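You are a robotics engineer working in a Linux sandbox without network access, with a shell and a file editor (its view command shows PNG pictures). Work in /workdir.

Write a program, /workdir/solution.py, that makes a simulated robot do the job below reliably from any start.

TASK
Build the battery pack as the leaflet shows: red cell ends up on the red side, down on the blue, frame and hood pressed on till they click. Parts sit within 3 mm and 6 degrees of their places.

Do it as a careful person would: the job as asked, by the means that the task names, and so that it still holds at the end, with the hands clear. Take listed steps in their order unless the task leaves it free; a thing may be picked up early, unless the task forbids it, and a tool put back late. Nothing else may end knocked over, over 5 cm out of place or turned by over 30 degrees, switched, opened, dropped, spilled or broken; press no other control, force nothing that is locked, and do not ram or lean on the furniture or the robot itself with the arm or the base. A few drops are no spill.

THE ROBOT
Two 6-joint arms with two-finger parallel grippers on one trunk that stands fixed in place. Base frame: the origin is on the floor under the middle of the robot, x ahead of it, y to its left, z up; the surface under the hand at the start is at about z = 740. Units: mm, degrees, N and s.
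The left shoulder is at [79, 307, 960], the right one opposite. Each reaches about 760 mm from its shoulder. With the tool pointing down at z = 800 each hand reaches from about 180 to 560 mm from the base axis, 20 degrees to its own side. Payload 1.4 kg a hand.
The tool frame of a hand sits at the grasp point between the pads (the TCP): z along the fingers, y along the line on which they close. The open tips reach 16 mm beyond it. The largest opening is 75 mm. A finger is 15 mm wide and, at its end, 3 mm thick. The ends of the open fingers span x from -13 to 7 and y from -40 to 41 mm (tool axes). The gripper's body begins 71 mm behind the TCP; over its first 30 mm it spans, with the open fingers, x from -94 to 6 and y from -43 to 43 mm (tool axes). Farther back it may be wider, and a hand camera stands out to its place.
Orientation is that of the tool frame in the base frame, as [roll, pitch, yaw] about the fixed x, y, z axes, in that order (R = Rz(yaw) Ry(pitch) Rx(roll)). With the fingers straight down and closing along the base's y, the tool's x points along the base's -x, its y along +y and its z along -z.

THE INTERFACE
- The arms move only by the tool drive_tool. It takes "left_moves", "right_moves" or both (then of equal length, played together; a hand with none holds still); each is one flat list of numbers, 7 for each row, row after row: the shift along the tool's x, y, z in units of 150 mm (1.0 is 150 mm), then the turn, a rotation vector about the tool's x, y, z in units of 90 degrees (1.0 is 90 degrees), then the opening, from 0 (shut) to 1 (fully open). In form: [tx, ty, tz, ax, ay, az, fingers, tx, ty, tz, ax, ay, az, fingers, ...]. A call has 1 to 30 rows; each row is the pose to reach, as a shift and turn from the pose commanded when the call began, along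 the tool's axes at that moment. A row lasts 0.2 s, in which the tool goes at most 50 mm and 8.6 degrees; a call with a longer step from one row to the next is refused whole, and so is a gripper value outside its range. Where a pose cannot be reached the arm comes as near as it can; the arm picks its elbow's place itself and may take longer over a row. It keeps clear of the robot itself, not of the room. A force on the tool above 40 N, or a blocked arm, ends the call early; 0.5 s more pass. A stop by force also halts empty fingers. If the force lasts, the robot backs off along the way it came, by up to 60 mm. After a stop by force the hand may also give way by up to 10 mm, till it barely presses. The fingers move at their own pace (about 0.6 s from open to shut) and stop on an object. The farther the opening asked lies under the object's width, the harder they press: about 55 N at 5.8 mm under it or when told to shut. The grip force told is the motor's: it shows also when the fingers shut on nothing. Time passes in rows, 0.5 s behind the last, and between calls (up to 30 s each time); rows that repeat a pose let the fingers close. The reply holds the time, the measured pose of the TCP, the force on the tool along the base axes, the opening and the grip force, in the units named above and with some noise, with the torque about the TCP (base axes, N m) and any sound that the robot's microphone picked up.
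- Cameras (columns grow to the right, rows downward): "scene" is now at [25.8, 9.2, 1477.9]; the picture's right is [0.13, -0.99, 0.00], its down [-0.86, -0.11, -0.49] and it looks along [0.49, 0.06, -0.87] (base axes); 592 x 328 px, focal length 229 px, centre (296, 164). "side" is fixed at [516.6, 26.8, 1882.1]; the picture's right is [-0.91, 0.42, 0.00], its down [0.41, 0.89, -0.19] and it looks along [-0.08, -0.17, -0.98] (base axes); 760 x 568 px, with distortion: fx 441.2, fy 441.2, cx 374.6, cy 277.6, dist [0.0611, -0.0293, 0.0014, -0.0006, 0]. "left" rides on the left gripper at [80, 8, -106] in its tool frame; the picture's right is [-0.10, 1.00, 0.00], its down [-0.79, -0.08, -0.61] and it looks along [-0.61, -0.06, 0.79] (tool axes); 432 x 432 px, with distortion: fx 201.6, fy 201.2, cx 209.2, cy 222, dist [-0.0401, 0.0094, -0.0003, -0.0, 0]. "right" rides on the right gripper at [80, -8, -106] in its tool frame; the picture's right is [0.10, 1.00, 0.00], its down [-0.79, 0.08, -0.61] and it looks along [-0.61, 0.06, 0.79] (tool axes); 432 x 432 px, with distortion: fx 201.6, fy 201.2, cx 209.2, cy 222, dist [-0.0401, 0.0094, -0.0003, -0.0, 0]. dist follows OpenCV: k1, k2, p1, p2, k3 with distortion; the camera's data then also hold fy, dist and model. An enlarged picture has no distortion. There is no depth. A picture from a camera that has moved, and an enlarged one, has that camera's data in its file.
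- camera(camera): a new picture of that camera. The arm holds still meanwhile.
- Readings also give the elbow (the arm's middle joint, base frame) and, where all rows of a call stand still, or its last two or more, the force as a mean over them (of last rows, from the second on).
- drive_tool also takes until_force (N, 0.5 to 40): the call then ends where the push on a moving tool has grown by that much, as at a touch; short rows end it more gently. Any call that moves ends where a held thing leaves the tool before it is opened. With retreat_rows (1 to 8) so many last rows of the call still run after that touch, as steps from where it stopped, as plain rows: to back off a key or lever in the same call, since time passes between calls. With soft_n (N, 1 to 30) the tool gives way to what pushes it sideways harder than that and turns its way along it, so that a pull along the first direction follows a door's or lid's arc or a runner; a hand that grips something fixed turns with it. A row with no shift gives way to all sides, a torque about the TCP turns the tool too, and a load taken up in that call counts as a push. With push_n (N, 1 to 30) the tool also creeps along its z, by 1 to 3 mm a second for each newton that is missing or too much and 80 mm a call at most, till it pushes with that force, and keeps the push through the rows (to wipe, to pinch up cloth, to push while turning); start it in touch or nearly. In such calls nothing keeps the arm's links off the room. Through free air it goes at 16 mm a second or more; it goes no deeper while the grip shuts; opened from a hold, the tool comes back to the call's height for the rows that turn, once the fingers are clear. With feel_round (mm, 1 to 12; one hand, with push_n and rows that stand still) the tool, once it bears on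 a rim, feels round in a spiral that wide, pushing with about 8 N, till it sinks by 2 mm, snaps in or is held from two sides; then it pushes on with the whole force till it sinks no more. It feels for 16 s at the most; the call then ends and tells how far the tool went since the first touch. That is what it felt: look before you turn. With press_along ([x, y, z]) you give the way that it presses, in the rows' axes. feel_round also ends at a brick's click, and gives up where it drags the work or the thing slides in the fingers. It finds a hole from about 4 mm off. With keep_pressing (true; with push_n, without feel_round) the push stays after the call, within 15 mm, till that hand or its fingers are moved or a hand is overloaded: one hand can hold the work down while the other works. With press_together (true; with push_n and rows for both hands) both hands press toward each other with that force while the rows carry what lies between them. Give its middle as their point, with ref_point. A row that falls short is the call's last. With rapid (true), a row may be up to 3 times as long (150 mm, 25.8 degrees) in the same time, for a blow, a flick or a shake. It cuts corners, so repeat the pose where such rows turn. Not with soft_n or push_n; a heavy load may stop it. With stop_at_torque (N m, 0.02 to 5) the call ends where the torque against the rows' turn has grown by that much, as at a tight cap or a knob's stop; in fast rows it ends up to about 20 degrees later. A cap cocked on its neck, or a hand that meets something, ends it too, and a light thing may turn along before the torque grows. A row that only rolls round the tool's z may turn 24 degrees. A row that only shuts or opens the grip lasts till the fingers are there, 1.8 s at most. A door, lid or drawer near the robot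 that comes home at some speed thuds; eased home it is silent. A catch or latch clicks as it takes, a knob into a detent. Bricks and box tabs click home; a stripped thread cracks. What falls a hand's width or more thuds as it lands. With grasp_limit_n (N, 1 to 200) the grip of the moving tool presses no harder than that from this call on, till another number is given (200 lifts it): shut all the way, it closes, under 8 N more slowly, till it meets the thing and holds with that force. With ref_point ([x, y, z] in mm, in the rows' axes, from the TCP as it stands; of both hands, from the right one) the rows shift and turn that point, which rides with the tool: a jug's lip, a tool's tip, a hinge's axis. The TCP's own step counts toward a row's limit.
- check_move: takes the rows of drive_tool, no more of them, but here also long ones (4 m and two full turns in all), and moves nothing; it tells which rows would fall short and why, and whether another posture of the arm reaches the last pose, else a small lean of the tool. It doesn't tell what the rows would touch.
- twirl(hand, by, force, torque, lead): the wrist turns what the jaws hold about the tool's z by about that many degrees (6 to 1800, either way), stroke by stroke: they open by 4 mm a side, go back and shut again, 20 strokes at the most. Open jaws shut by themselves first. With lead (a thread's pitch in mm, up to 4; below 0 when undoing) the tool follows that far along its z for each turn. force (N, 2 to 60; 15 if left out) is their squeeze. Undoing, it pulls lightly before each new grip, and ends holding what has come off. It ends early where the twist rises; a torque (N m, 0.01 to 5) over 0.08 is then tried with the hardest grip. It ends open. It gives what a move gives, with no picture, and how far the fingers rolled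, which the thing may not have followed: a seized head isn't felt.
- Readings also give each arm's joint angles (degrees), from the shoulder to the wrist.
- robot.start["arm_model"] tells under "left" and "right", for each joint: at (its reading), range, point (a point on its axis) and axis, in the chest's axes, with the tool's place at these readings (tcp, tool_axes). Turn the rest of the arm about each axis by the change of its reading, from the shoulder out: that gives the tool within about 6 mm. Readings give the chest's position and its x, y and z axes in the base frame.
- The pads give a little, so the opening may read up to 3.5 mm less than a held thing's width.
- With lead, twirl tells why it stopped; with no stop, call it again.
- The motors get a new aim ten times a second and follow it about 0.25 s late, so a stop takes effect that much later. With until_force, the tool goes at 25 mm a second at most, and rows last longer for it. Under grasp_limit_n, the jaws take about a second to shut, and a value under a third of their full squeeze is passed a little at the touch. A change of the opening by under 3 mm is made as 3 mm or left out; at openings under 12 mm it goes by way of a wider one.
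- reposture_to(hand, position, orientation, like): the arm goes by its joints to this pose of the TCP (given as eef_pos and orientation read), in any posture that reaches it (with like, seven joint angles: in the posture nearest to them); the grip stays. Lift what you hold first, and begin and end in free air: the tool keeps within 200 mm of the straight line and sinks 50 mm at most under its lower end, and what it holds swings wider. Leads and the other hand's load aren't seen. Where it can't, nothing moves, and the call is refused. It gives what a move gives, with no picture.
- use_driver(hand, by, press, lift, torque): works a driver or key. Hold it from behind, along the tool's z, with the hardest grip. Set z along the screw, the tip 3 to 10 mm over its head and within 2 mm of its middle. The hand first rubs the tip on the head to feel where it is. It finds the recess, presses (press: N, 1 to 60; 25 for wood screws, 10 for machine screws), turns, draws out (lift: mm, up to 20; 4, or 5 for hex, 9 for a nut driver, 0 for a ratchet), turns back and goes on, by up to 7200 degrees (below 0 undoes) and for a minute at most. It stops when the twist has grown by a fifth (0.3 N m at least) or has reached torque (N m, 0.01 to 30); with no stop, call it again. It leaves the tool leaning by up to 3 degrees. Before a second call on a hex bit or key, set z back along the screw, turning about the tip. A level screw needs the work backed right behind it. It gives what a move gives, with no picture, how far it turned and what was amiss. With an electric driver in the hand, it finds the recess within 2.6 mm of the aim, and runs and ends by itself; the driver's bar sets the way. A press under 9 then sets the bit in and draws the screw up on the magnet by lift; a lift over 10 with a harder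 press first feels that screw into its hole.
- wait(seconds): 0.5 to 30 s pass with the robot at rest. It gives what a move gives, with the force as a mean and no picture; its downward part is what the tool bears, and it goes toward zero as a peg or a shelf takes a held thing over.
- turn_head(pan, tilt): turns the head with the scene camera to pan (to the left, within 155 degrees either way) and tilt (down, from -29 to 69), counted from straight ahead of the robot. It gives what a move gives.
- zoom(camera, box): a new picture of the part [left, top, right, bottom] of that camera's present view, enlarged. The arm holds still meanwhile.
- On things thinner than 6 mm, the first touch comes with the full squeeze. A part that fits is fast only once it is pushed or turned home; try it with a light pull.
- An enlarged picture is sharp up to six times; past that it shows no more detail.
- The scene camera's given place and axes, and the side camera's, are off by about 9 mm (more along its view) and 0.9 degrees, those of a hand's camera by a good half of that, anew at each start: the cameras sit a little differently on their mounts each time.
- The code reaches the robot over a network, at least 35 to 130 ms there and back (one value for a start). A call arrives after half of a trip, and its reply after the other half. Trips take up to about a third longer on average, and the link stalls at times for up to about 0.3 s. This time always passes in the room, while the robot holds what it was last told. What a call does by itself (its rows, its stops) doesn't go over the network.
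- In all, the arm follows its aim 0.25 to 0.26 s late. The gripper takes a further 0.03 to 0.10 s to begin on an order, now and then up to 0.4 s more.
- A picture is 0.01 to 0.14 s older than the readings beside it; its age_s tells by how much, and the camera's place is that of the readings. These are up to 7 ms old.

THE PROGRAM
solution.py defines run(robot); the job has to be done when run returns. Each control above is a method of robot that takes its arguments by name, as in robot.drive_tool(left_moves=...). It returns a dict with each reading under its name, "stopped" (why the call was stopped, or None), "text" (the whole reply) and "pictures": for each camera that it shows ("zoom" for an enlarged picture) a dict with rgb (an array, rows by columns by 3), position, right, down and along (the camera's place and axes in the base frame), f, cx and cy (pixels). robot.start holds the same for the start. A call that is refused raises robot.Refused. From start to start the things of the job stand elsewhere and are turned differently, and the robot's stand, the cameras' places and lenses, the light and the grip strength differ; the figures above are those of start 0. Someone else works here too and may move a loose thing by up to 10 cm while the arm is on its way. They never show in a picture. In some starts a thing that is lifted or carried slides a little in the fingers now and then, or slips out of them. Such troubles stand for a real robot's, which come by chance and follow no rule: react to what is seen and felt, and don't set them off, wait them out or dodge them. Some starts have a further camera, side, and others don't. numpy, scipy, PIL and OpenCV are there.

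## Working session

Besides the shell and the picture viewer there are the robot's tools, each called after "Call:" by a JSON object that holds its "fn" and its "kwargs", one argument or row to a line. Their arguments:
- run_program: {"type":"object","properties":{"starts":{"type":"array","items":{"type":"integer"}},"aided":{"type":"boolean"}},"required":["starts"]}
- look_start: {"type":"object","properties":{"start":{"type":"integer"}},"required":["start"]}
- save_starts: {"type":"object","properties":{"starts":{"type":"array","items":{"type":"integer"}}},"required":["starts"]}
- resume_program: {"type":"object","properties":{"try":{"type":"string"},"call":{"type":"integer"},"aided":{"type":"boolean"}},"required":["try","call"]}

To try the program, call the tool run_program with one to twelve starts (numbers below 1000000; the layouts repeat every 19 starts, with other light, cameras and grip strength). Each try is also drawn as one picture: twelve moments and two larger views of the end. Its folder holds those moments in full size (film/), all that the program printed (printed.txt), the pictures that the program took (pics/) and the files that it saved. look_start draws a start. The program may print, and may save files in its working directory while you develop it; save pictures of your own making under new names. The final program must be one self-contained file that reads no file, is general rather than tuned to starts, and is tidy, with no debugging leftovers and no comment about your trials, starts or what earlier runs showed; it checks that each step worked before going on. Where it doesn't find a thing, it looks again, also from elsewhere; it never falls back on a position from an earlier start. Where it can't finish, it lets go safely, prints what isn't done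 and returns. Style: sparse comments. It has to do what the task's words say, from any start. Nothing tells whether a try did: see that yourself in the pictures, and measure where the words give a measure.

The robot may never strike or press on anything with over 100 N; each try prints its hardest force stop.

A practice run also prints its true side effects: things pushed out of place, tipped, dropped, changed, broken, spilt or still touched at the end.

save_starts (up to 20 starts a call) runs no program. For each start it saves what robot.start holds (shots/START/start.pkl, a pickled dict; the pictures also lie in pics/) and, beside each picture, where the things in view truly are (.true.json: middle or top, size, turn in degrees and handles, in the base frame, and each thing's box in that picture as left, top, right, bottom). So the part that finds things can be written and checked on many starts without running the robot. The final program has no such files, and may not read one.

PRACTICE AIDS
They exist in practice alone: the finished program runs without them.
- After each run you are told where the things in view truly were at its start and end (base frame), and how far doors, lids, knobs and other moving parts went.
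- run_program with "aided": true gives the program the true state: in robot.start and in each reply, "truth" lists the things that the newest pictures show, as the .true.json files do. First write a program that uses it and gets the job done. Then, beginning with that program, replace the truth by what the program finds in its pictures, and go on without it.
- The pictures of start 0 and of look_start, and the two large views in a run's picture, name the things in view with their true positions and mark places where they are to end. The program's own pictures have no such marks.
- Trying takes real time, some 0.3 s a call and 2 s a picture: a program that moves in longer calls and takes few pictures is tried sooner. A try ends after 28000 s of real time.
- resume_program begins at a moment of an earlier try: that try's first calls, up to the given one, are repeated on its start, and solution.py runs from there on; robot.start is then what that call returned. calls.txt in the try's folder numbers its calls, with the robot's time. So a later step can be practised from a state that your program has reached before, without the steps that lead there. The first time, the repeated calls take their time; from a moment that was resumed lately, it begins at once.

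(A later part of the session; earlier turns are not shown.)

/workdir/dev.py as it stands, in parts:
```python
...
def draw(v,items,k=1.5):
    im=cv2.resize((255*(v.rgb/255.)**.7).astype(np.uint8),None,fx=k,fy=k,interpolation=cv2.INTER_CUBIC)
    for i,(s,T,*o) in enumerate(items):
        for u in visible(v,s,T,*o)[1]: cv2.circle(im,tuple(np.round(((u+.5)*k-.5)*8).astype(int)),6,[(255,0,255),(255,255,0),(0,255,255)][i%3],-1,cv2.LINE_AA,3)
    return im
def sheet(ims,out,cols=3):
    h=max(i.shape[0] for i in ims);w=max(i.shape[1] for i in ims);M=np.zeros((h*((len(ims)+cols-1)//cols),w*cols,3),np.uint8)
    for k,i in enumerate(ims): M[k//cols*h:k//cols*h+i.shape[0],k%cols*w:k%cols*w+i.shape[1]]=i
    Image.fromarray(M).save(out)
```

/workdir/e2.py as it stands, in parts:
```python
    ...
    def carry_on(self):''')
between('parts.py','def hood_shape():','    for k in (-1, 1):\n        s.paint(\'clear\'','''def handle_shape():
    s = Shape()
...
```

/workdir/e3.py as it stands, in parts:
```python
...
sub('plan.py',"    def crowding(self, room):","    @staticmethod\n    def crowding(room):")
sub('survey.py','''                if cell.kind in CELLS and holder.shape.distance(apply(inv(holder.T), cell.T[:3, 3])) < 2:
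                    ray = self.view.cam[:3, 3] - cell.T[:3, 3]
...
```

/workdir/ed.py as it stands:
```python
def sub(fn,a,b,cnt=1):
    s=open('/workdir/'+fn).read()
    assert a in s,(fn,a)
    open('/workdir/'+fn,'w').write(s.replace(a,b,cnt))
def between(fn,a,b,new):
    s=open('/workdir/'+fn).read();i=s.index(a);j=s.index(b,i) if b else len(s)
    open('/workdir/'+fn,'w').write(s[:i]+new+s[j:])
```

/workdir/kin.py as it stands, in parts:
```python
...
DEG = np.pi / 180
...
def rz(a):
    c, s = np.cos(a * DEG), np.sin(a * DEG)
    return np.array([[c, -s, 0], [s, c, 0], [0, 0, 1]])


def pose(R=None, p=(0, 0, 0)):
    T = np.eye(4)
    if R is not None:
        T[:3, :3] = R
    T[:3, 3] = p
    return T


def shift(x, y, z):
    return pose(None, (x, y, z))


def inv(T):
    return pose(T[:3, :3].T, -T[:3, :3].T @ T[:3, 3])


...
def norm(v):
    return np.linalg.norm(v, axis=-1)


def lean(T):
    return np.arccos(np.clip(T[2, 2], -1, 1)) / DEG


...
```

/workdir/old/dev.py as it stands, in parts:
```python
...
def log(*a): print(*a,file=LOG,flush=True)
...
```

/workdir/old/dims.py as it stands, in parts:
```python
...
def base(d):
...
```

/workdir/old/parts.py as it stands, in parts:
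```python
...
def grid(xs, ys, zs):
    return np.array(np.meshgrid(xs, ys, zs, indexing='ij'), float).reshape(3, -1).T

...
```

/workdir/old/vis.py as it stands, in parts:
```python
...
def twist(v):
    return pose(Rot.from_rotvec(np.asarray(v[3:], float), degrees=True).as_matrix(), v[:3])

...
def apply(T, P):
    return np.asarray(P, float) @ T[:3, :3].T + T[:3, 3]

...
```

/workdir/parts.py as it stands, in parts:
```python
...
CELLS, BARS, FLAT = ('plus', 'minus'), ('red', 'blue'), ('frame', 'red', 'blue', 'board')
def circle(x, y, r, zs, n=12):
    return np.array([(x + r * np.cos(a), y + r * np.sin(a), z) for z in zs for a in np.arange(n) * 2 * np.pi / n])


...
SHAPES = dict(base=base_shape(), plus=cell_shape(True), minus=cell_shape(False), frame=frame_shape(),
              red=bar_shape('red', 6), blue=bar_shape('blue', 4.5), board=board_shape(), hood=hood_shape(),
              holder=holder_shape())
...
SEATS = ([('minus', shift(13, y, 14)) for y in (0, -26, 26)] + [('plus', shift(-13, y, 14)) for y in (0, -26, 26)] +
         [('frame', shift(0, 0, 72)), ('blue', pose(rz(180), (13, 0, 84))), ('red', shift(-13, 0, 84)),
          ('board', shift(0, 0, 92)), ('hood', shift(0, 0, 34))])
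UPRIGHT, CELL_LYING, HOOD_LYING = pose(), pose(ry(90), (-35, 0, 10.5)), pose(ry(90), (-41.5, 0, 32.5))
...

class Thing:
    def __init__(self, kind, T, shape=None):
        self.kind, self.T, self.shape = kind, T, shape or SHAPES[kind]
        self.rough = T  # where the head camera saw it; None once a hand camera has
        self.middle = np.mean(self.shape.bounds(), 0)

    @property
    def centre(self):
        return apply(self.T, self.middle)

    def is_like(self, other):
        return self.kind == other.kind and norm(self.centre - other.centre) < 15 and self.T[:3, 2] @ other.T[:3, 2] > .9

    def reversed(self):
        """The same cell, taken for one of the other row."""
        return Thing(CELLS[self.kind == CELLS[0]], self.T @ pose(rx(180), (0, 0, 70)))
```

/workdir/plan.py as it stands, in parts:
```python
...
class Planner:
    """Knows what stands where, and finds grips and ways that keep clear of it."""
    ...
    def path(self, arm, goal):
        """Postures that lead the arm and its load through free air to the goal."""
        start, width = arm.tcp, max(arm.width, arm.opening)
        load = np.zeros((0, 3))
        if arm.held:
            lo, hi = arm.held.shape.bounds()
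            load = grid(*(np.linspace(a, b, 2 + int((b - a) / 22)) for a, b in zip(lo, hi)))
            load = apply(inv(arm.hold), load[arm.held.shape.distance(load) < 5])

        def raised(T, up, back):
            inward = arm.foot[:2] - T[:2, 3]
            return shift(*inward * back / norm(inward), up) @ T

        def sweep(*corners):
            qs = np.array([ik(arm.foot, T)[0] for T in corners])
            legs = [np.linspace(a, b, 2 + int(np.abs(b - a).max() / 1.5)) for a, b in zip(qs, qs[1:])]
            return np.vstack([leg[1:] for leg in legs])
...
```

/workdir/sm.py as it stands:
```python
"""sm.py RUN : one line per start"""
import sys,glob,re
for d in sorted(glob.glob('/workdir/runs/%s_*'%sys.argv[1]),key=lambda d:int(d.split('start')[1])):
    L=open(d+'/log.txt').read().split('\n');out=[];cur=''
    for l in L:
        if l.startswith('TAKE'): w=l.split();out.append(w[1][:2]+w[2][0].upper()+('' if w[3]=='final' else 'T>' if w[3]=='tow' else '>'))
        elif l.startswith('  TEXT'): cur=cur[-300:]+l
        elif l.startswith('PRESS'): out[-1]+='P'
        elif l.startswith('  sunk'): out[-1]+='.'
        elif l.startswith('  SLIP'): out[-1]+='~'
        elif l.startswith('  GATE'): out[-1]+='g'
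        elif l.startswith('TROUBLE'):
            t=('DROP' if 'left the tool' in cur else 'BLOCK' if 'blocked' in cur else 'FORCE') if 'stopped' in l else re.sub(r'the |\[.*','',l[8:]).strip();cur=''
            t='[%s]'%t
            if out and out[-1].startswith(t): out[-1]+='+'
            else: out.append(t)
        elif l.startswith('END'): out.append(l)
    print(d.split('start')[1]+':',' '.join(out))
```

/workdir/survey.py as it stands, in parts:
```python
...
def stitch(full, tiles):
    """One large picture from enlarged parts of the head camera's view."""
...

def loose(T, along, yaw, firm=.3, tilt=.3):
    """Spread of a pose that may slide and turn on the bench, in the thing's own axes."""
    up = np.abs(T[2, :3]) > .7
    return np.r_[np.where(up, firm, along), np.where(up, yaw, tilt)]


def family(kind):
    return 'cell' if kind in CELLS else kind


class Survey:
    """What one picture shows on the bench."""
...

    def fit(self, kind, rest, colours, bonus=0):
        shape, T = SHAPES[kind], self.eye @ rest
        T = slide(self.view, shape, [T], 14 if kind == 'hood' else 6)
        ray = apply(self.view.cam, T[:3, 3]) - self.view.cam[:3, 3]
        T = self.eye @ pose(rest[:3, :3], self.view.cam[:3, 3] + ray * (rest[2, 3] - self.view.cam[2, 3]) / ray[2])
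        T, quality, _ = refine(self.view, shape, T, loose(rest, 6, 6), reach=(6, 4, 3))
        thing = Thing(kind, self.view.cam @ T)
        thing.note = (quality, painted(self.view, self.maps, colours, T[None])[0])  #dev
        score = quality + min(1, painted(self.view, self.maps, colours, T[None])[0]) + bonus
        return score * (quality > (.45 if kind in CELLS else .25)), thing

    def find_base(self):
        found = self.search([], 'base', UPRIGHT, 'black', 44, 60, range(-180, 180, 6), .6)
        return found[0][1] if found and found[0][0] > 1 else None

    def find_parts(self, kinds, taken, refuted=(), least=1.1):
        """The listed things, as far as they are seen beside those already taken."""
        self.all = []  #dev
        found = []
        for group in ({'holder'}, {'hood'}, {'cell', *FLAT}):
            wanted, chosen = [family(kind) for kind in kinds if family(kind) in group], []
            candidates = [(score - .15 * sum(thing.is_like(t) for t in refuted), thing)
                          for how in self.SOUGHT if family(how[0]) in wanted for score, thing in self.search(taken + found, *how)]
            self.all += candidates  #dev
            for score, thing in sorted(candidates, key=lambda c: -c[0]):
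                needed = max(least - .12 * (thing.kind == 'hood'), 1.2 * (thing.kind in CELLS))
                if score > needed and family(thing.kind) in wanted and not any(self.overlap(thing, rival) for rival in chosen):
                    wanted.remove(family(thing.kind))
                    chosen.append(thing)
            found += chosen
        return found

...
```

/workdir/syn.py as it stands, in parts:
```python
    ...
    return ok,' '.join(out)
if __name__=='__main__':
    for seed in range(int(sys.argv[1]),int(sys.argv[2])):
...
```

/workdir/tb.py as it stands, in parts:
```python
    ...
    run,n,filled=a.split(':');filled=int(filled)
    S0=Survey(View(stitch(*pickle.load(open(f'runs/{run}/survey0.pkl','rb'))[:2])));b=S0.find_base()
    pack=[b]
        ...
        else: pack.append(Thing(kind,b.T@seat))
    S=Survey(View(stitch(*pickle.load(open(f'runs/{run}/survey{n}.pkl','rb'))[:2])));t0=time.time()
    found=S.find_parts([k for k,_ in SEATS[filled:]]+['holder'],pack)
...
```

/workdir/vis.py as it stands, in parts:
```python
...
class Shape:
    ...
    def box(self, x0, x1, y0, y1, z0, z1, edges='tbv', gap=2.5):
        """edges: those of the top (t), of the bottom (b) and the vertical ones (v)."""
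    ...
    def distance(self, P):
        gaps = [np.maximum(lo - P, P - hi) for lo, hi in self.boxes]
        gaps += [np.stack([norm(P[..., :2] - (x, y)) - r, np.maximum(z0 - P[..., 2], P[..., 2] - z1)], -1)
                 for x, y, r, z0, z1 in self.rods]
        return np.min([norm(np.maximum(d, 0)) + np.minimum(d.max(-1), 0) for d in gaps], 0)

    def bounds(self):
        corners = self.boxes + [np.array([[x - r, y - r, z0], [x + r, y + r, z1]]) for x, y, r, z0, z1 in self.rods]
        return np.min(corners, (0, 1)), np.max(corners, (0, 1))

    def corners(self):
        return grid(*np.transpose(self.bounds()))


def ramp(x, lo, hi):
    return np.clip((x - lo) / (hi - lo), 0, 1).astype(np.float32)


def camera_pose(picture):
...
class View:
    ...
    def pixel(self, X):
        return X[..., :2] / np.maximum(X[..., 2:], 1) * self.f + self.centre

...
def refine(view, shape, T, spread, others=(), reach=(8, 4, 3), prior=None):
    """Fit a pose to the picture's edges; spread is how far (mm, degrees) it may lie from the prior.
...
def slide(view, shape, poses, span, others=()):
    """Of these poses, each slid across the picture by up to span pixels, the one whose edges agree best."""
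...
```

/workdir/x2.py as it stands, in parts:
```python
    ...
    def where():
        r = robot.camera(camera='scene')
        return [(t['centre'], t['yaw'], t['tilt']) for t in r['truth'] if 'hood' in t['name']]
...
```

```bash
cd /workdir; python3 sm.py 043; cat sv.py; for s in 97 98 102 103 107; do ls runs/043_start$s/survey* | wc -l; grep truth runs/043_start$s/log.txt | tail -1 | python3 -c "
import sys
l=sys.stdin.read().strip().split(' ',2);print(l[1],[x for x in eval(l[2]) if x[0]!='pack' or x[1][2]!=789])"; grep '^survey' runs/043_start$s/log.txt | tail -2; done
```

```text
95: miR. miR. miL. plL. plL. plR. frL [forced drop] frR.P blR [forced drop] blL. reR [forced drop] reR. boR> [forced drop] boR. hoRT> hoR [forced drop] hoR.P END 0 [1179.1] 1195.04
96: miL. miL. miL. plL. plL. plL. frL [forced drop] frL.P blR [forced drop] blR. reL [forced drop] reL. boR [forced drop] boR> boL. hoR [forced drop] hoR> hoR [DROP] hoR> hoL~~.P END 0 [1325.2] 1316.11
97: miR. miR. miL. plR. plL. plL. frR [forced drop] frR.P blR [forced drop] blR~ [blue bus bar has shifted too far in fingers] blR [blue bus bar is not where it was] blR. reR~ [forced drop] reR. boR> [forced drop] boR> boR. hoR [forced drop] [hood is not where it was]++++++g++++++ END 1 [1463.0] 1503.50
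98: miR. miR. miR. plR. plR. plR. frR [forced drop] [frame is not seen]++++++++++++ END 5 [1899.8] 2201.24
99: miL. miL. miL. plL. plL. plL. frL [forced drop] frL.P blR [forced drop] blL. reR> [forced drop] reR> reL. boR> [forced drop] boR> boL. hoRT> hoR [forced drop] hoRT> hoL.P END 0 [1334.8] 1361.08
100: miL. miL. miL. plL. plL. plL. frL [forced drop] frL..P blR> blR> blL [forced drop] blR> blR> blL. reR> [forced drop] reR> reL [red bus bar is not where it was] reL. boL [forced drop] boL. hoR [forced drop] hoR> hoL.P END 0 [1478.9] 1409.60
101: miL. miL. miL. plL. plL.~. plL. frR [forced drop] frL.P blR [forced drop] blR. reL [forced drop] reL. boR [forced drop] boR. hoRT> hoL [forced drop] hoLT> hoR.P END 0 [1284.1] 1277.52
102: miL. miL. miL. plL. plR [DROP] plR. plR. frR [forced drop] frR [frame is not where it was] frR> [frame is not where it was] [frame is not seen]+ frR [frame is not where it was] [frame is not seen] frR [frame is not where it was] [frame is not seen] frL [frame is not where it was] [frame is not seen]+ frR [frame is not where it was] [frame is not seen] END 5 [1624.1] 1997.93
103: miR. miR. miL. plR. plR. plL. frR [forced drop] frR.P blR [forced drop] [no grip reaches blue bus bar]++++++++++++ END 4 [976.4] 1056.88
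104: miL. miL. miL. plL. plL~. plL. frL [forced drop] frL.P blL [forced drop] blL. reL [forced drop] reL. boL [forced drop] boL. hoR> [forced drop] hoR>~ hoL.P END 0 [1098.1] 1072.08
105: miR. miR. miR. plR. plL [DROP] plL.. [cell with its red end up does not sit in its place] plL. frR [forced drop] frR.P blR [forced drop] blR. reR [forced drop] reR. boR [forced drop] boR. [hood is not where it was] hoRT> hoR [forced drop] hoRT> hoR.P END 0 [1426.2] 1447.00
107: miL. miL. miL. plL. plR. plR. frR [forced drop] frR [frame is not where it was] frR [frame is not where it was] frR [frame is not where it was] frR [frame is not where it was] frR [frame is not where it was] [frame is not seen] frL [frame is not where it was] frR [frame is not where it was] frR [frame is not where it was] frR [frame is not where it was] frR [frame is not where it was] frR [frame is not where it was] [frame is not seen] END 5 [1167.4] 1517.37
# sv.py OUT file.pkl[:x,y] ... crops of survey pictures round a table point
from survey import *
from dev import *
ims=[]
for a in sys.argv[2:]:
    fn,_,p=a.partition(':');v=View(stitch(*pickle.load(open(fn,'rb'))[:2]))
    im=(255*(v.rgb/255.)**.8).astype(np.uint8)
    if p:
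        p=[float(x) for x in p.split(',')];u,w=v.pixel(apply(inv(v.cam),(p[0],p[1],750))).astype(int);h=int(p[2]) if len(p)>2 else 110
        im=cv2.resize(np.pad(im,((h,h),(h,h),(0,0)))[w:w+2*h,u:u+2*h],(440,440),interpolation=cv2.INTER_CUBIC)
    ims.append(im)
sheet(ims,sys.argv[1],min(3,len(ims)))
24
23 [('bus', [566, -90, 838], 0, -90), ('bus', [592, -90, 838], 0, -90), ('circ', [580, -90, 842], 0, -90), ('spac', [579, -90, 822], 0, -90), ('pack', [508, -193, 786], 125, 103)]
survey [('holder', [463, 193, 751], 0), ('hood', [509, -198, 772], 90)]
survey [('holder', [463, 193, 751], 0), ('hood', [509, -197, 772], 90)]
40
39 [('bus', [412, -177, 754], 0, -172), ('bus', [553, -192, 754], 0, -72), ('circ', [499, -58, 749], 0, -93), ('spac', [572, -250, 759], 18, -155), ('pack', [475, -476, 773], 90, 87)]
survey [('holder', [595, 85, 751], 0), ('hood', [478, -482, 772], 90), ('board', [503, -59, 749], 0), ('red', [416, -179, 753], 0), ('blue', [557, -195, 753], 0)]
survey [('holder', [595, 85, 751], 0), ('hood', [478, -482, 772], 90), ('board', [503, -59, 749], 0), ('red', [416, -179, 753], 0), ('blue', [557, -195, 753], 0)]
37
36 [('bus', [519, -330, 754], 0, 56), ('bus', [433, -454, 754], 0, 179), ('circ', [470, -100, 749], 0, -125), ('spac', [552, -109, 767], 21, 21), ('pack', [777, -327, 773], 90, 22)]
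survey [('holder', [576, 202, 751], 0), ('hood', [784, -336, 773], 90), ('board', [472, -101, 750], 0), ('blue', [435, -458, 753], 0), ('red', [522, -334, 753], 0), ('frame', [563, -112, 749], 0)]
survey [('holder', [579, 201, 751], 0), ('hood', [784, -337, 772], 90), ('blue', [436, -457, 753], 0), ('board', [473, -101, 749], 0), ('red', [522, -334, 753], 0)]
15
14 [('bus', [561, -386, 754], 0, 90), ('bus', [600, -371, 750], 90, -72), ('circ', [429, -223, 749], 0, 83), ('spac', [679, -41, 822], 0, -91), ('pack', [675, -334, 773], 90, -152)]
survey [('holder', [532, 257, 751], 0), ('hood', [675, -335, 772], 89), ('board', [429, -223, 749], 0), ('red', [561, -387, 753], 0), ('blue', [601, -372, 750], 90)]
survey [('holder', [532, 257, 751], 0), ('hood', [675, -335, 772], 89), ('board', [429, -223, 749], 0), ('red', [561, -387, 753], 0), ('blue', [601, -372, 750], 90)]
28
27 [('bus', [419, -493, 754], 0, 51), ('bus', [369, -95, 754], 0, -14), ('circ', [398, -294, 749], 0, 60), ('spac', [524, -123, 759], 20, 141), ('pack', [642, -390, 773], 90, 73)]
survey [('holder', [486, 280, 751], 0), ('hood', [642, -385, 772], 90), ('board', [406, -292, 749], 0), ('blue', [379, -93, 753], 0), ('red', [425, -491, 753], 0), ('frame', [537, -120, 749], 0)]
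survey [('holder', [479, 279, 751], 0), ('hood', [634, -389, 772], 90), ('board', [399, -293, 749], 0), ('blue', [372, -94, 753], 0), ('red', [419, -493, 753], 0)]
```

```bash
cd /workdir && python3 sv.py pics/fails043.png runs/043_start97/survey23.pkl:508,-193 runs/043_start98/survey39.pkl:572,-250 runs/043_start102/survey36.pkl:552,-109 runs/043_start103/survey14.pkl:600,-371 runs/043_start107/survey27.pkl:524,-123
```

```text
(no output)
```

View /workdir/pics/fails043.png

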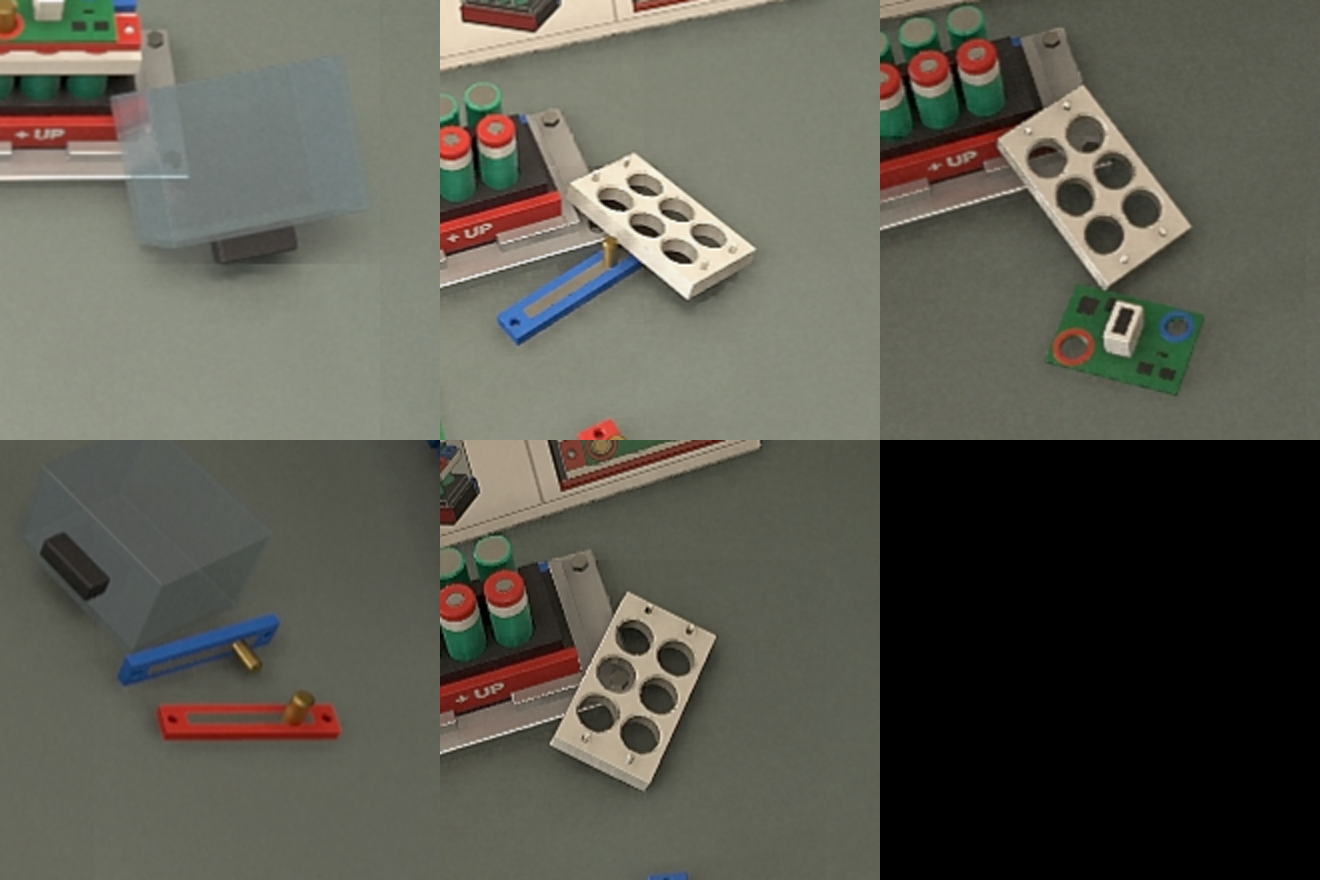

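```bash
cd /workdir && for r in 022 025 027 031 032 033 034 038 040 041 043; do python3 sm.py $r 2>/dev/null | grep -o '^[0-9]*:\|[a-z][a-z][LR][^ ]* \[DROP\]' | tr '\n' ' ' | sed 's/[0-9]*: \([0-9]*: \)*/&/g' | grep -o '[0-9]*: \([a-z][^ ]* \[DROP\] \)\+' | sed "s/^/$r /"; done; grep -n -B3 -A3 'left the' runs/042_start88/calls.txt | head; grep -v 'drive_tool\|zoom' runs/042_start88/calls.txt | head -30
```

```text
022 1: miL [DROP] miL [DROP] 
025 7: miL [DROP] 
031 37: blL> [DROP] 
031 44: miL [DROP] 
032 37: miL [DROP] miL [DROP] 
033 38: miL> [DROP] 
033 43: miL> [DROP] plL [DROP] 
038 65: boR [DROP] 
038 70: hoR [DROP] 
040 76: blR [DROP] 
041 81: plL [DROP] 
043 96: hoR [DROP] 
043 102: plR [DROP] 
043 105: plL [DROP] 
1 1.5 s reposture_to
2 3.5 s reposture_to
3 4.7 s turn_head
4 4.9 s camera
277 497.5 s reposture_to
280 507.7 s turn_head
281 507.9 s camera
412 759.2 s reposture_to
415 768.5 s turn_head
416 768.7 s camera
544 1033.3 s turn_head
545 1033.5 s camera
582 1089.0 s reposture_to
```

View /workdir/runs/042_start88/film.png

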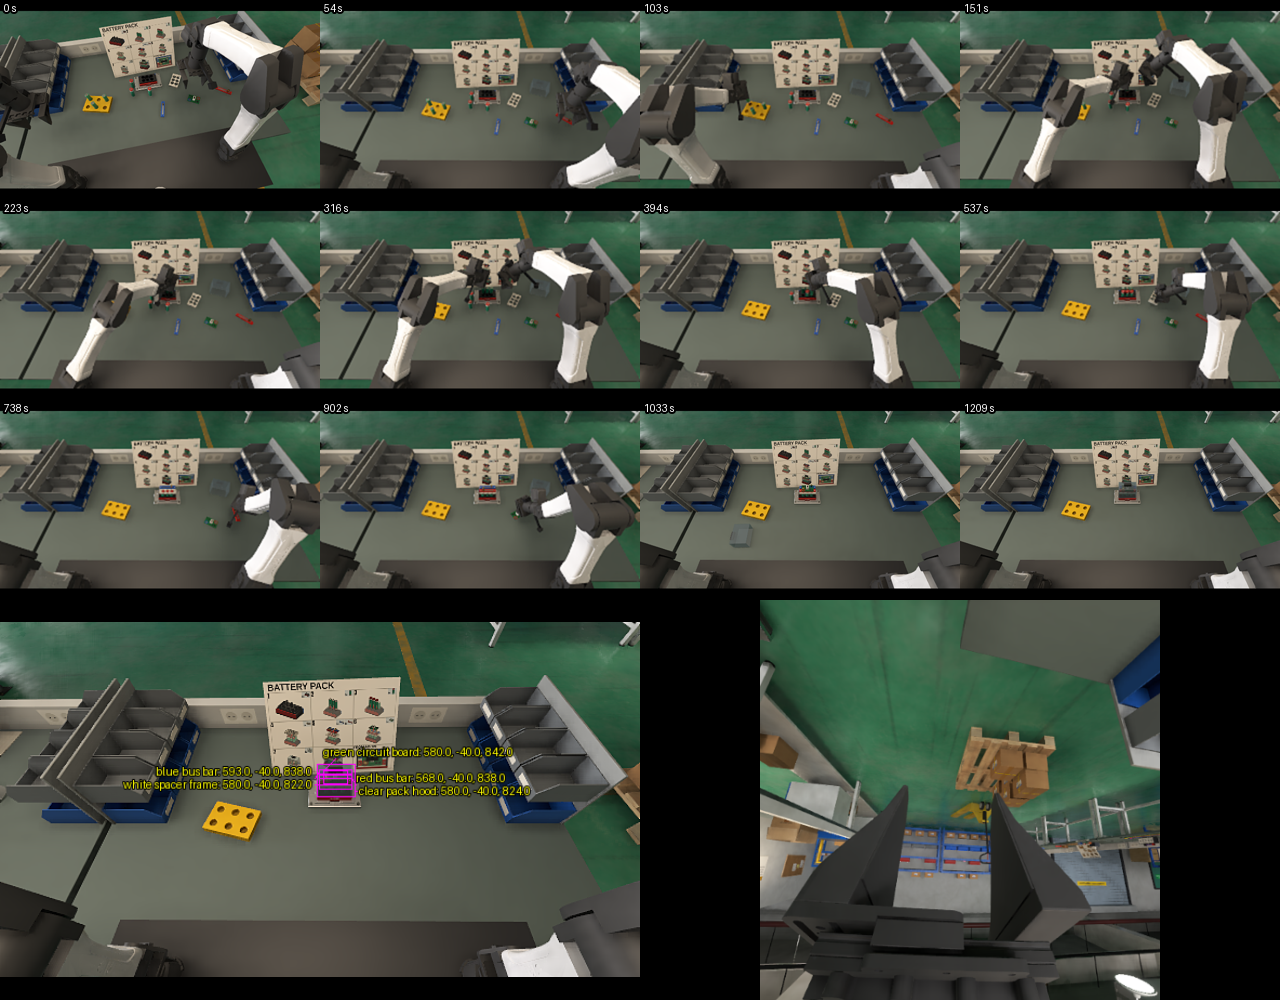

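```bash
cd /workdir
cat > e_.py <<'EOF'
from ed import *
sub('vis.py',"""    def corners(self):
        return grid(*np.transpose(self.bounds()))
""","""    def corners(self):
        return grid(*np.transpose(self.bounds()))

    def filling(self):
        \"\"\"Points spread through the shape and over its skin.\"\"\"
        points = grid(*(np.linspace(a, b, 2 + int((b - a) / 22)) for a, b in zip(*self.bounds())))
        return points[self.distance(points) < 5]
""")
sub('plan.py',"""        load = np.zeros((0, 3))
        if arm.held:
            lo, hi = arm.held.shape.bounds()
            load = grid(*(np.linspace(a, b, 2 + int((b - a) / 22)) for a, b in zip(lo, hi)))
            load = apply(inv(arm.hold), load[arm.held.shape.distance(load) < 5])
""","""        load = apply(inv(arm.hold), arm.held.shape.filling()) if arm.held else []
""")
sub('parts.py',"""class Thing:
""","""def underside(kind, T):
    \"\"\"Height of a part's lowest point at this pose.\"\"\"
    shape = SHAPES[kind]
    points = [grid(*box.T) for box in shape.boxes] + [circle(x, y, r, zs) for x, y, r, *zs in shape.rods]
    return apply(T, np.vstack(points))[:, 2].min()


def propped_up(kind, rest):
    \"\"\"Ways of resting like this, but with one side or corner raised on something.\"\"\"
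    turns = [twist(np.r_[0, 0, 0, rz(a) @ (angle, 0, 0)]) @ rest for angle in (15, 32) for a in range(0, 360, 45)]
    return [shift(0, 0, -underside(kind, T)) @ T for T in turns]


def askew(T):
    return np.abs(T[2, :3]).max() < np.cos(7 * DEG)


class Thing:
""")
sub('survey.py',"""def loose(T, along, yaw, firm=.3, tilt=.3):
    \"\"\"Spread of a pose that may slide and turn on the bench, in the thing's own axes.\"\"\"
    up = np.abs(T[2, :3]) > .7
    return np.r_[np.where(up, firm, along), np.where(up, yaw, tilt)]
""","""def leeway(T):
    \"\"\"Spread of a pose that may slide and turn on the bench, in the thing's own axes.\"\"\"
    up = np.abs(T[2, :3]) > .7
    return np.full(6, 6.) if askew(T) else np.r_[np.where(up, .3, 6), np.where(up, 6, .3)]
""")
between('survey.py',"    def fit(self","        thing = Thing(kind, self.view.cam @ T)","""    def fit(self, kind, rest, colours, bonus=0):
        shape = SHAPES[kind]

        def lowered(T):
            \"\"\"Moved along the line of sight to the level that it was sought at.\"\"\"
            ray = apply(T, np.mean(shape.bounds(), 0))
            return shift(*ray * (underside(kind, rest) - underside(kind, self.view.cam @ T)) / (self.view.cam[2, :3] @ ray)) @ T
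        T = lowered(slide(self.view, shape, [self.eye @ rest], 14 if kind == 'hood' else 6))
        T, quality, _ = refine(self.view, shape, T, leeway(rest), reach=(6, 4, 3))
        T = lowered(T)
""")
sub('survey.py',"""    def find_parts(self, kinds, taken, refuted=(), least=1.1):
        \"\"\"The listed things, as far as they are seen beside those already taken.\"\"\"
        self.all = []  #dev
        found = []
""","""    def find_parts(self, kinds, taken, refuted=(), fallen=None, least=1.1):
        \"\"\"The listed things, as far as they are seen beside those already taken; a fallen kind may lie propped up.\"\"\"
        self.all = []  #dev
        found, sought = [], list(self.SOUGHT)
        for kind, rest, colour, height, size, yaws, *more in self.SOUGHT:
            if family(kind) == family(fallen) and rest is (UPRIGHT if kind in FLAT else HOOD_LYING if kind == 'hood' else CELL_LYING):
                sought += [(kind, tipped, colour, height + 10, size, yaws, *more) for tipped in propped_up(kind, rest)]
""")
sub('survey.py',"""(score - .15 * sum(thing.is_like(t) for t in refuted), thing)
                          for how in self.SOUGHT if""","""(score - .15 * sum(thing.is_like(t) for t in refuted) - .05 * askew(how[1]), thing)
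                          for how in sought if""")
EOF
PYTHONPATH=. python3 e_.py; grep -n 'loose(' *.py | grep -v solution | head; cat > tq.py <<'EOF'
# tq.py RUN_start N kind : propped search on a survey picture
from survey import *
from dev import *
def load(run,n):
    S0=Survey(View(stitch(*pickle.load(open(f'runs/{run}/survey0.pkl','rb'))[:2])));base=S0.find_base()
    S=Survey(View(stitch(*pickle.load(open(f'runs/{run}/survey{n}.pkl','rb'))[:2])))
    tr=[eval(l.strip().split(' ',2)[2]) for l in open(f'runs/{run}/log.txt') if l.startswith(f'  truth {n} ')]
    return S,base,tr[0] if tr else []
if __name__=='__main__':
  ims=[]
  for a in sys.argv[1:]:
    run,n,kind=a.split(':');S,base,tr=load(run,int(n))
    order=[k for k,_ in SEATS];i=order.index(kind);pack=[base]+[Thing(k,base.T@s) for k,s in SEATS[:i]]
    t0=time.time();found=S.find_parts(order[i:]+['holder'],pack,(),kind)
    print(a,'%.1fs'%(time.time()-t0),[x for x in tr if x[2] not in(0,180) and x[1][2]<815])
    c=sorted([x for x in S.all if family(x[1].kind)==family(kind)],key=lambda c:-c[0])
    for sc,t in c[:4]+[x for x in c if not askew(x[1].T)][:1]: print('   %.2f'%sc,t.centre.round(),round(lean(t.T)),np.round(t.note,2))
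    t=[t for t in found if family(t.kind)==family(kind)]
    if t:
        t=max(t,key=lambda t:askew(t.T));im=draw(S.view,[(t.shape,S.eye@t.T)],2);u,v=(S.view.pixel(apply(S.eye,t.centre))*2).astype(int);ims.append(np.pad(im,((150,150),(150,150),(0,0)))[v:v+300,u:u+300])
  sheet(ims,'pics/tq.png',4)
EOF
python3 tq.py 043_start97:20:hood 043_start98:37:frame 043_start102:34:frame 043_start107:25:frame 043_start102:2:frame 043_start107:1:frame
```

```text
e_.py:39:sub('survey.py',"""def loose(T, along, yaw, firm=.3, tilt=.3):
043_start97:20:hood 19.4s [('pack', [508, -193, 786], 125, 103)]
   1.20 [ 520. -198.  786.] 125 [0.48 0.77]
   1.19 [ 503. -194.  806.] 120 [0.46 0.79]
   1.13 [ 509. -194.  798.] 119 [0.42 0.76]
   1.13 [ 519. -202.  773.] 90 [0.26 0.87]
   1.13 [ 519. -202.  773.] 90 [0.26 0.87]
043_start98:37:frame 9.4s [('spac', [572, -250, 759], 18, -155), ('pack', [475, -476, 773], 90, 87)]
   1.55 [ 567. -249.  759.] 19 [0.69 0.91]
   1.55 [ 567. -249.  759.] 19 [0.69 0.91]
   1.55 [ 568. -249.  758.] 19 [0.68 0.91]
   1.09 [ 570. -246.  755.] 8 [0.52 0.62]
   0.96 [ 575. -251.  749.] 0 [0.43 0.52]
043_start102:34:frame 10.5s [('spac', [552, -109, 767], 21, 21), ('pack', [777, -327, 773], 90, 22)]
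   1.62 [ 562. -108.  774.] 26 [0.7  0.97]
   1.61 [ 561. -108.  775.] 28 [0.69 0.97]
   1.61 [ 560. -108.  777.] 30 [0.69 0.97]
   1.61 [ 561. -108.  775.] 28 [0.69 0.97]
   1.01 [ 575. -113.  749.] 0 [0.43 0.58]
043_start107:25:frame 10.1s [('spac', [524, -123, 759], 20, 141), ('pack', [642, -390, 773], 90, 73)]
   1.64 [ 500. -106.  759.] 19 [0.74 0.95]
   1.64 [ 500. -106.  759.] 17 [0.73 0.96]
   1.64 [ 500. -106.  760.] 20 [0.73 0.95]
   1.64 [ 500. -106.  760.] 19 [0.73 0.95]
   1.49 [ 499. -106.  759.] 0 [0.54 0.86]
043_start102:2:frame 9.7s [('spac', [552, -109, 767], 21, 21), ('pack', [777, -327, 773], 90, 22)]
   1.64 [ 562. -109.  773.] 26 [0.72 0.97]
   1.64 [ 561. -108.  775.] 28 [0.71 0.97]
   1.63 [ 561. -108.  775.] 28 [0.71 0.97]
   1.63 [ 560. -108.  777.] 30 [0.7  0.97]
   1.08 [ 575. -113.  749.] 0 [0.44 0.64]
043_start107:1:frame 9.9s [('spac', [524, -123, 759], 20, 141), ('pack', [642, -390, 773], 90, 73)]
   1.67 [ 500. -106.  759.] 20 [0.76 0.96]
   1.66 [ 500. -106.  759.] 19 [0.75 0.96]
   1.66 [ 500. -106.  760.] 19 [0.76 0.95]
   1.66 [ 500. -106.  759.] 17 [0.75 0.96]
   1.49 [ 499. -106.  759.] 0 [0.55 0.85]
```

```bash
cd /workdir && cat > tq2.py <<'EOF'
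# tq2.py part nparts RUN.. : does the propped search spoil plain cases?
from tq import *
import re
jobs=[]
for run in sys.argv[3:]:
  for d in sorted(glob.glob(f'runs/{run}_*')):
    kind=None;trouble=False;seen=set()
    for l in open(d+'/log.txt'):
        if l.startswith('TAKE'): kind=l.split()[1]
        if l.startswith('TROUBLE'): trouble=True
        if l.startswith('  truth') and trouble and kind:
            trouble=False;n,t=l.strip().split(' ',2)[1:]
            if t not in seen and t!='[]': seen.add(t);jobs.append((d[5:],int(n),kind))
for run,n,kind in jobs[int(sys.argv[1])::int(sys.argv[2])]:
    S,base,tr=load(run,n);order=[k for k,_ in SEATS]
    i=order.index(kind) if kind not in CELLS else sum(x[0]=='pack' and x[1][2]==789 for x in tr)
    pack=[base]+[Thing(k,base.T@s) for k,s in SEATS[:i]]
    found=S.find_parts(order[i:]+['holder'],pack,(),kind)
    off=np.r_[np.array(BASES[int(run.split('start')[1])%19])-base.T[:2,3],0];out=[]
    for t in found:
        if family(t.kind)==family(kind):
            x=min(tr,key=lambda x:norm(x[1]-t.centre-off));flat=[sc for sc,c in S.all if c.kind==t.kind and not askew(c.T) and norm(c.centre-t.centre)<30]
            if askew(t.T) or x[2] not in(0,90,180): out.append('%s lean %d true %d d=%d score %.2f flat %.2f'%(t.kind,lean(t.T),x[2],norm(x[1]-t.centre-off),max(sc for sc,c in S.all if c is t),max(flat+[0])))
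    print(run,n,kind,len(found)-len(order[i:])-1,out,flush=True)
EOF
(OMP_NUM_THREADS=1 timeout 570 python3 tq2.py 0 2 043 034 > tq_a.txt 2>&1 &  OMP_NUM_THREADS=1 timeout 570 python3 tq2.py 1 2 043 034 > tq_b.txt 2>&1; wait); cat tq_a.txt tq_b.txt | wc -l; cat tq_a.txt tq_b.txt | grep -v ' 0 \[\]' | sort
```

```text
75
034_start45 1 minus 0 ['plus lean 89 true 90 d=2 score 1.74 flat 1.65']
034_start45 2 minus 0 ['plus lean 89 true 90 d=2 score 1.73 flat 1.63']
034_start46 2 minus 0 ['plus lean 86 true 90 d=4 score 1.75 flat 1.73']
034_start46 4 plus 0 ['plus lean 106 true 107 d=1 score 1.63 flat 1.53']
034_start47 1 minus 0 ['plus lean 99 true 100 d=4 score 1.36 flat 1.22']
034_start47 11 minus -1 ['plus lean 96 true 100 d=6 score 1.48 flat 1.38']
034_start47 14 minus -1 []
034_start47 17 plus 0 ['plus lean 95 true 99 d=7 score 1.65 flat 1.54']
034_start47 18 plus 0 ['plus lean 106 true 99 d=5 score 1.55 flat 1.41']
034_start47 19 plus 0 ['plus lean 95 true 99 d=7 score 1.63 flat 1.54']
034_start47 2 minus -1 ['plus lean 97 true 100 d=6 score 1.48 flat 1.42']
034_start47 21 plus 0 ['plus lean 96 true 100 d=6 score 1.62 flat 1.53']
034_start50 2 plus 0 ['plus lean 87 true 90 d=4 score 1.57 flat 1.57']
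034_start50 3 plus 0 ['plus lean 86 true 90 d=4 score 1.66 flat 1.65', 'plus lean 120 true 99 d=12 score 1.65 flat 1.61']
034_start50 6 plus 0 ['plus lean 101 true 99 d=4 score 1.65 flat 1.62']
043_start101 6 hood 0 ['hood lean 110 true 111 d=5 score 1.44 flat 0.00']
043_start102 2 frame 0 ['frame lean 26 true 21 d=9 score 1.64 flat 1.08']
043_start104 1 frame 0 ['frame lean 8 true 2 d=5 score 1.61 flat 1.61']
043_start105 7 board -1 []
043_start107 1 frame 0 ['frame lean 19 true 20 d=4 score 1.67 flat 1.49']
043_start96 2 blue 0 ['blue lean 3 true 3 d=5 score 1.66 flat 1.66']
043_start97 7 hood 0 ['hood lean 125 true 125 d=2 score 1.20 flat 0.00']
043_start98 1 frame 0 ['frame lean 18 true 18 d=0 score 1.59 flat 0.74']
```

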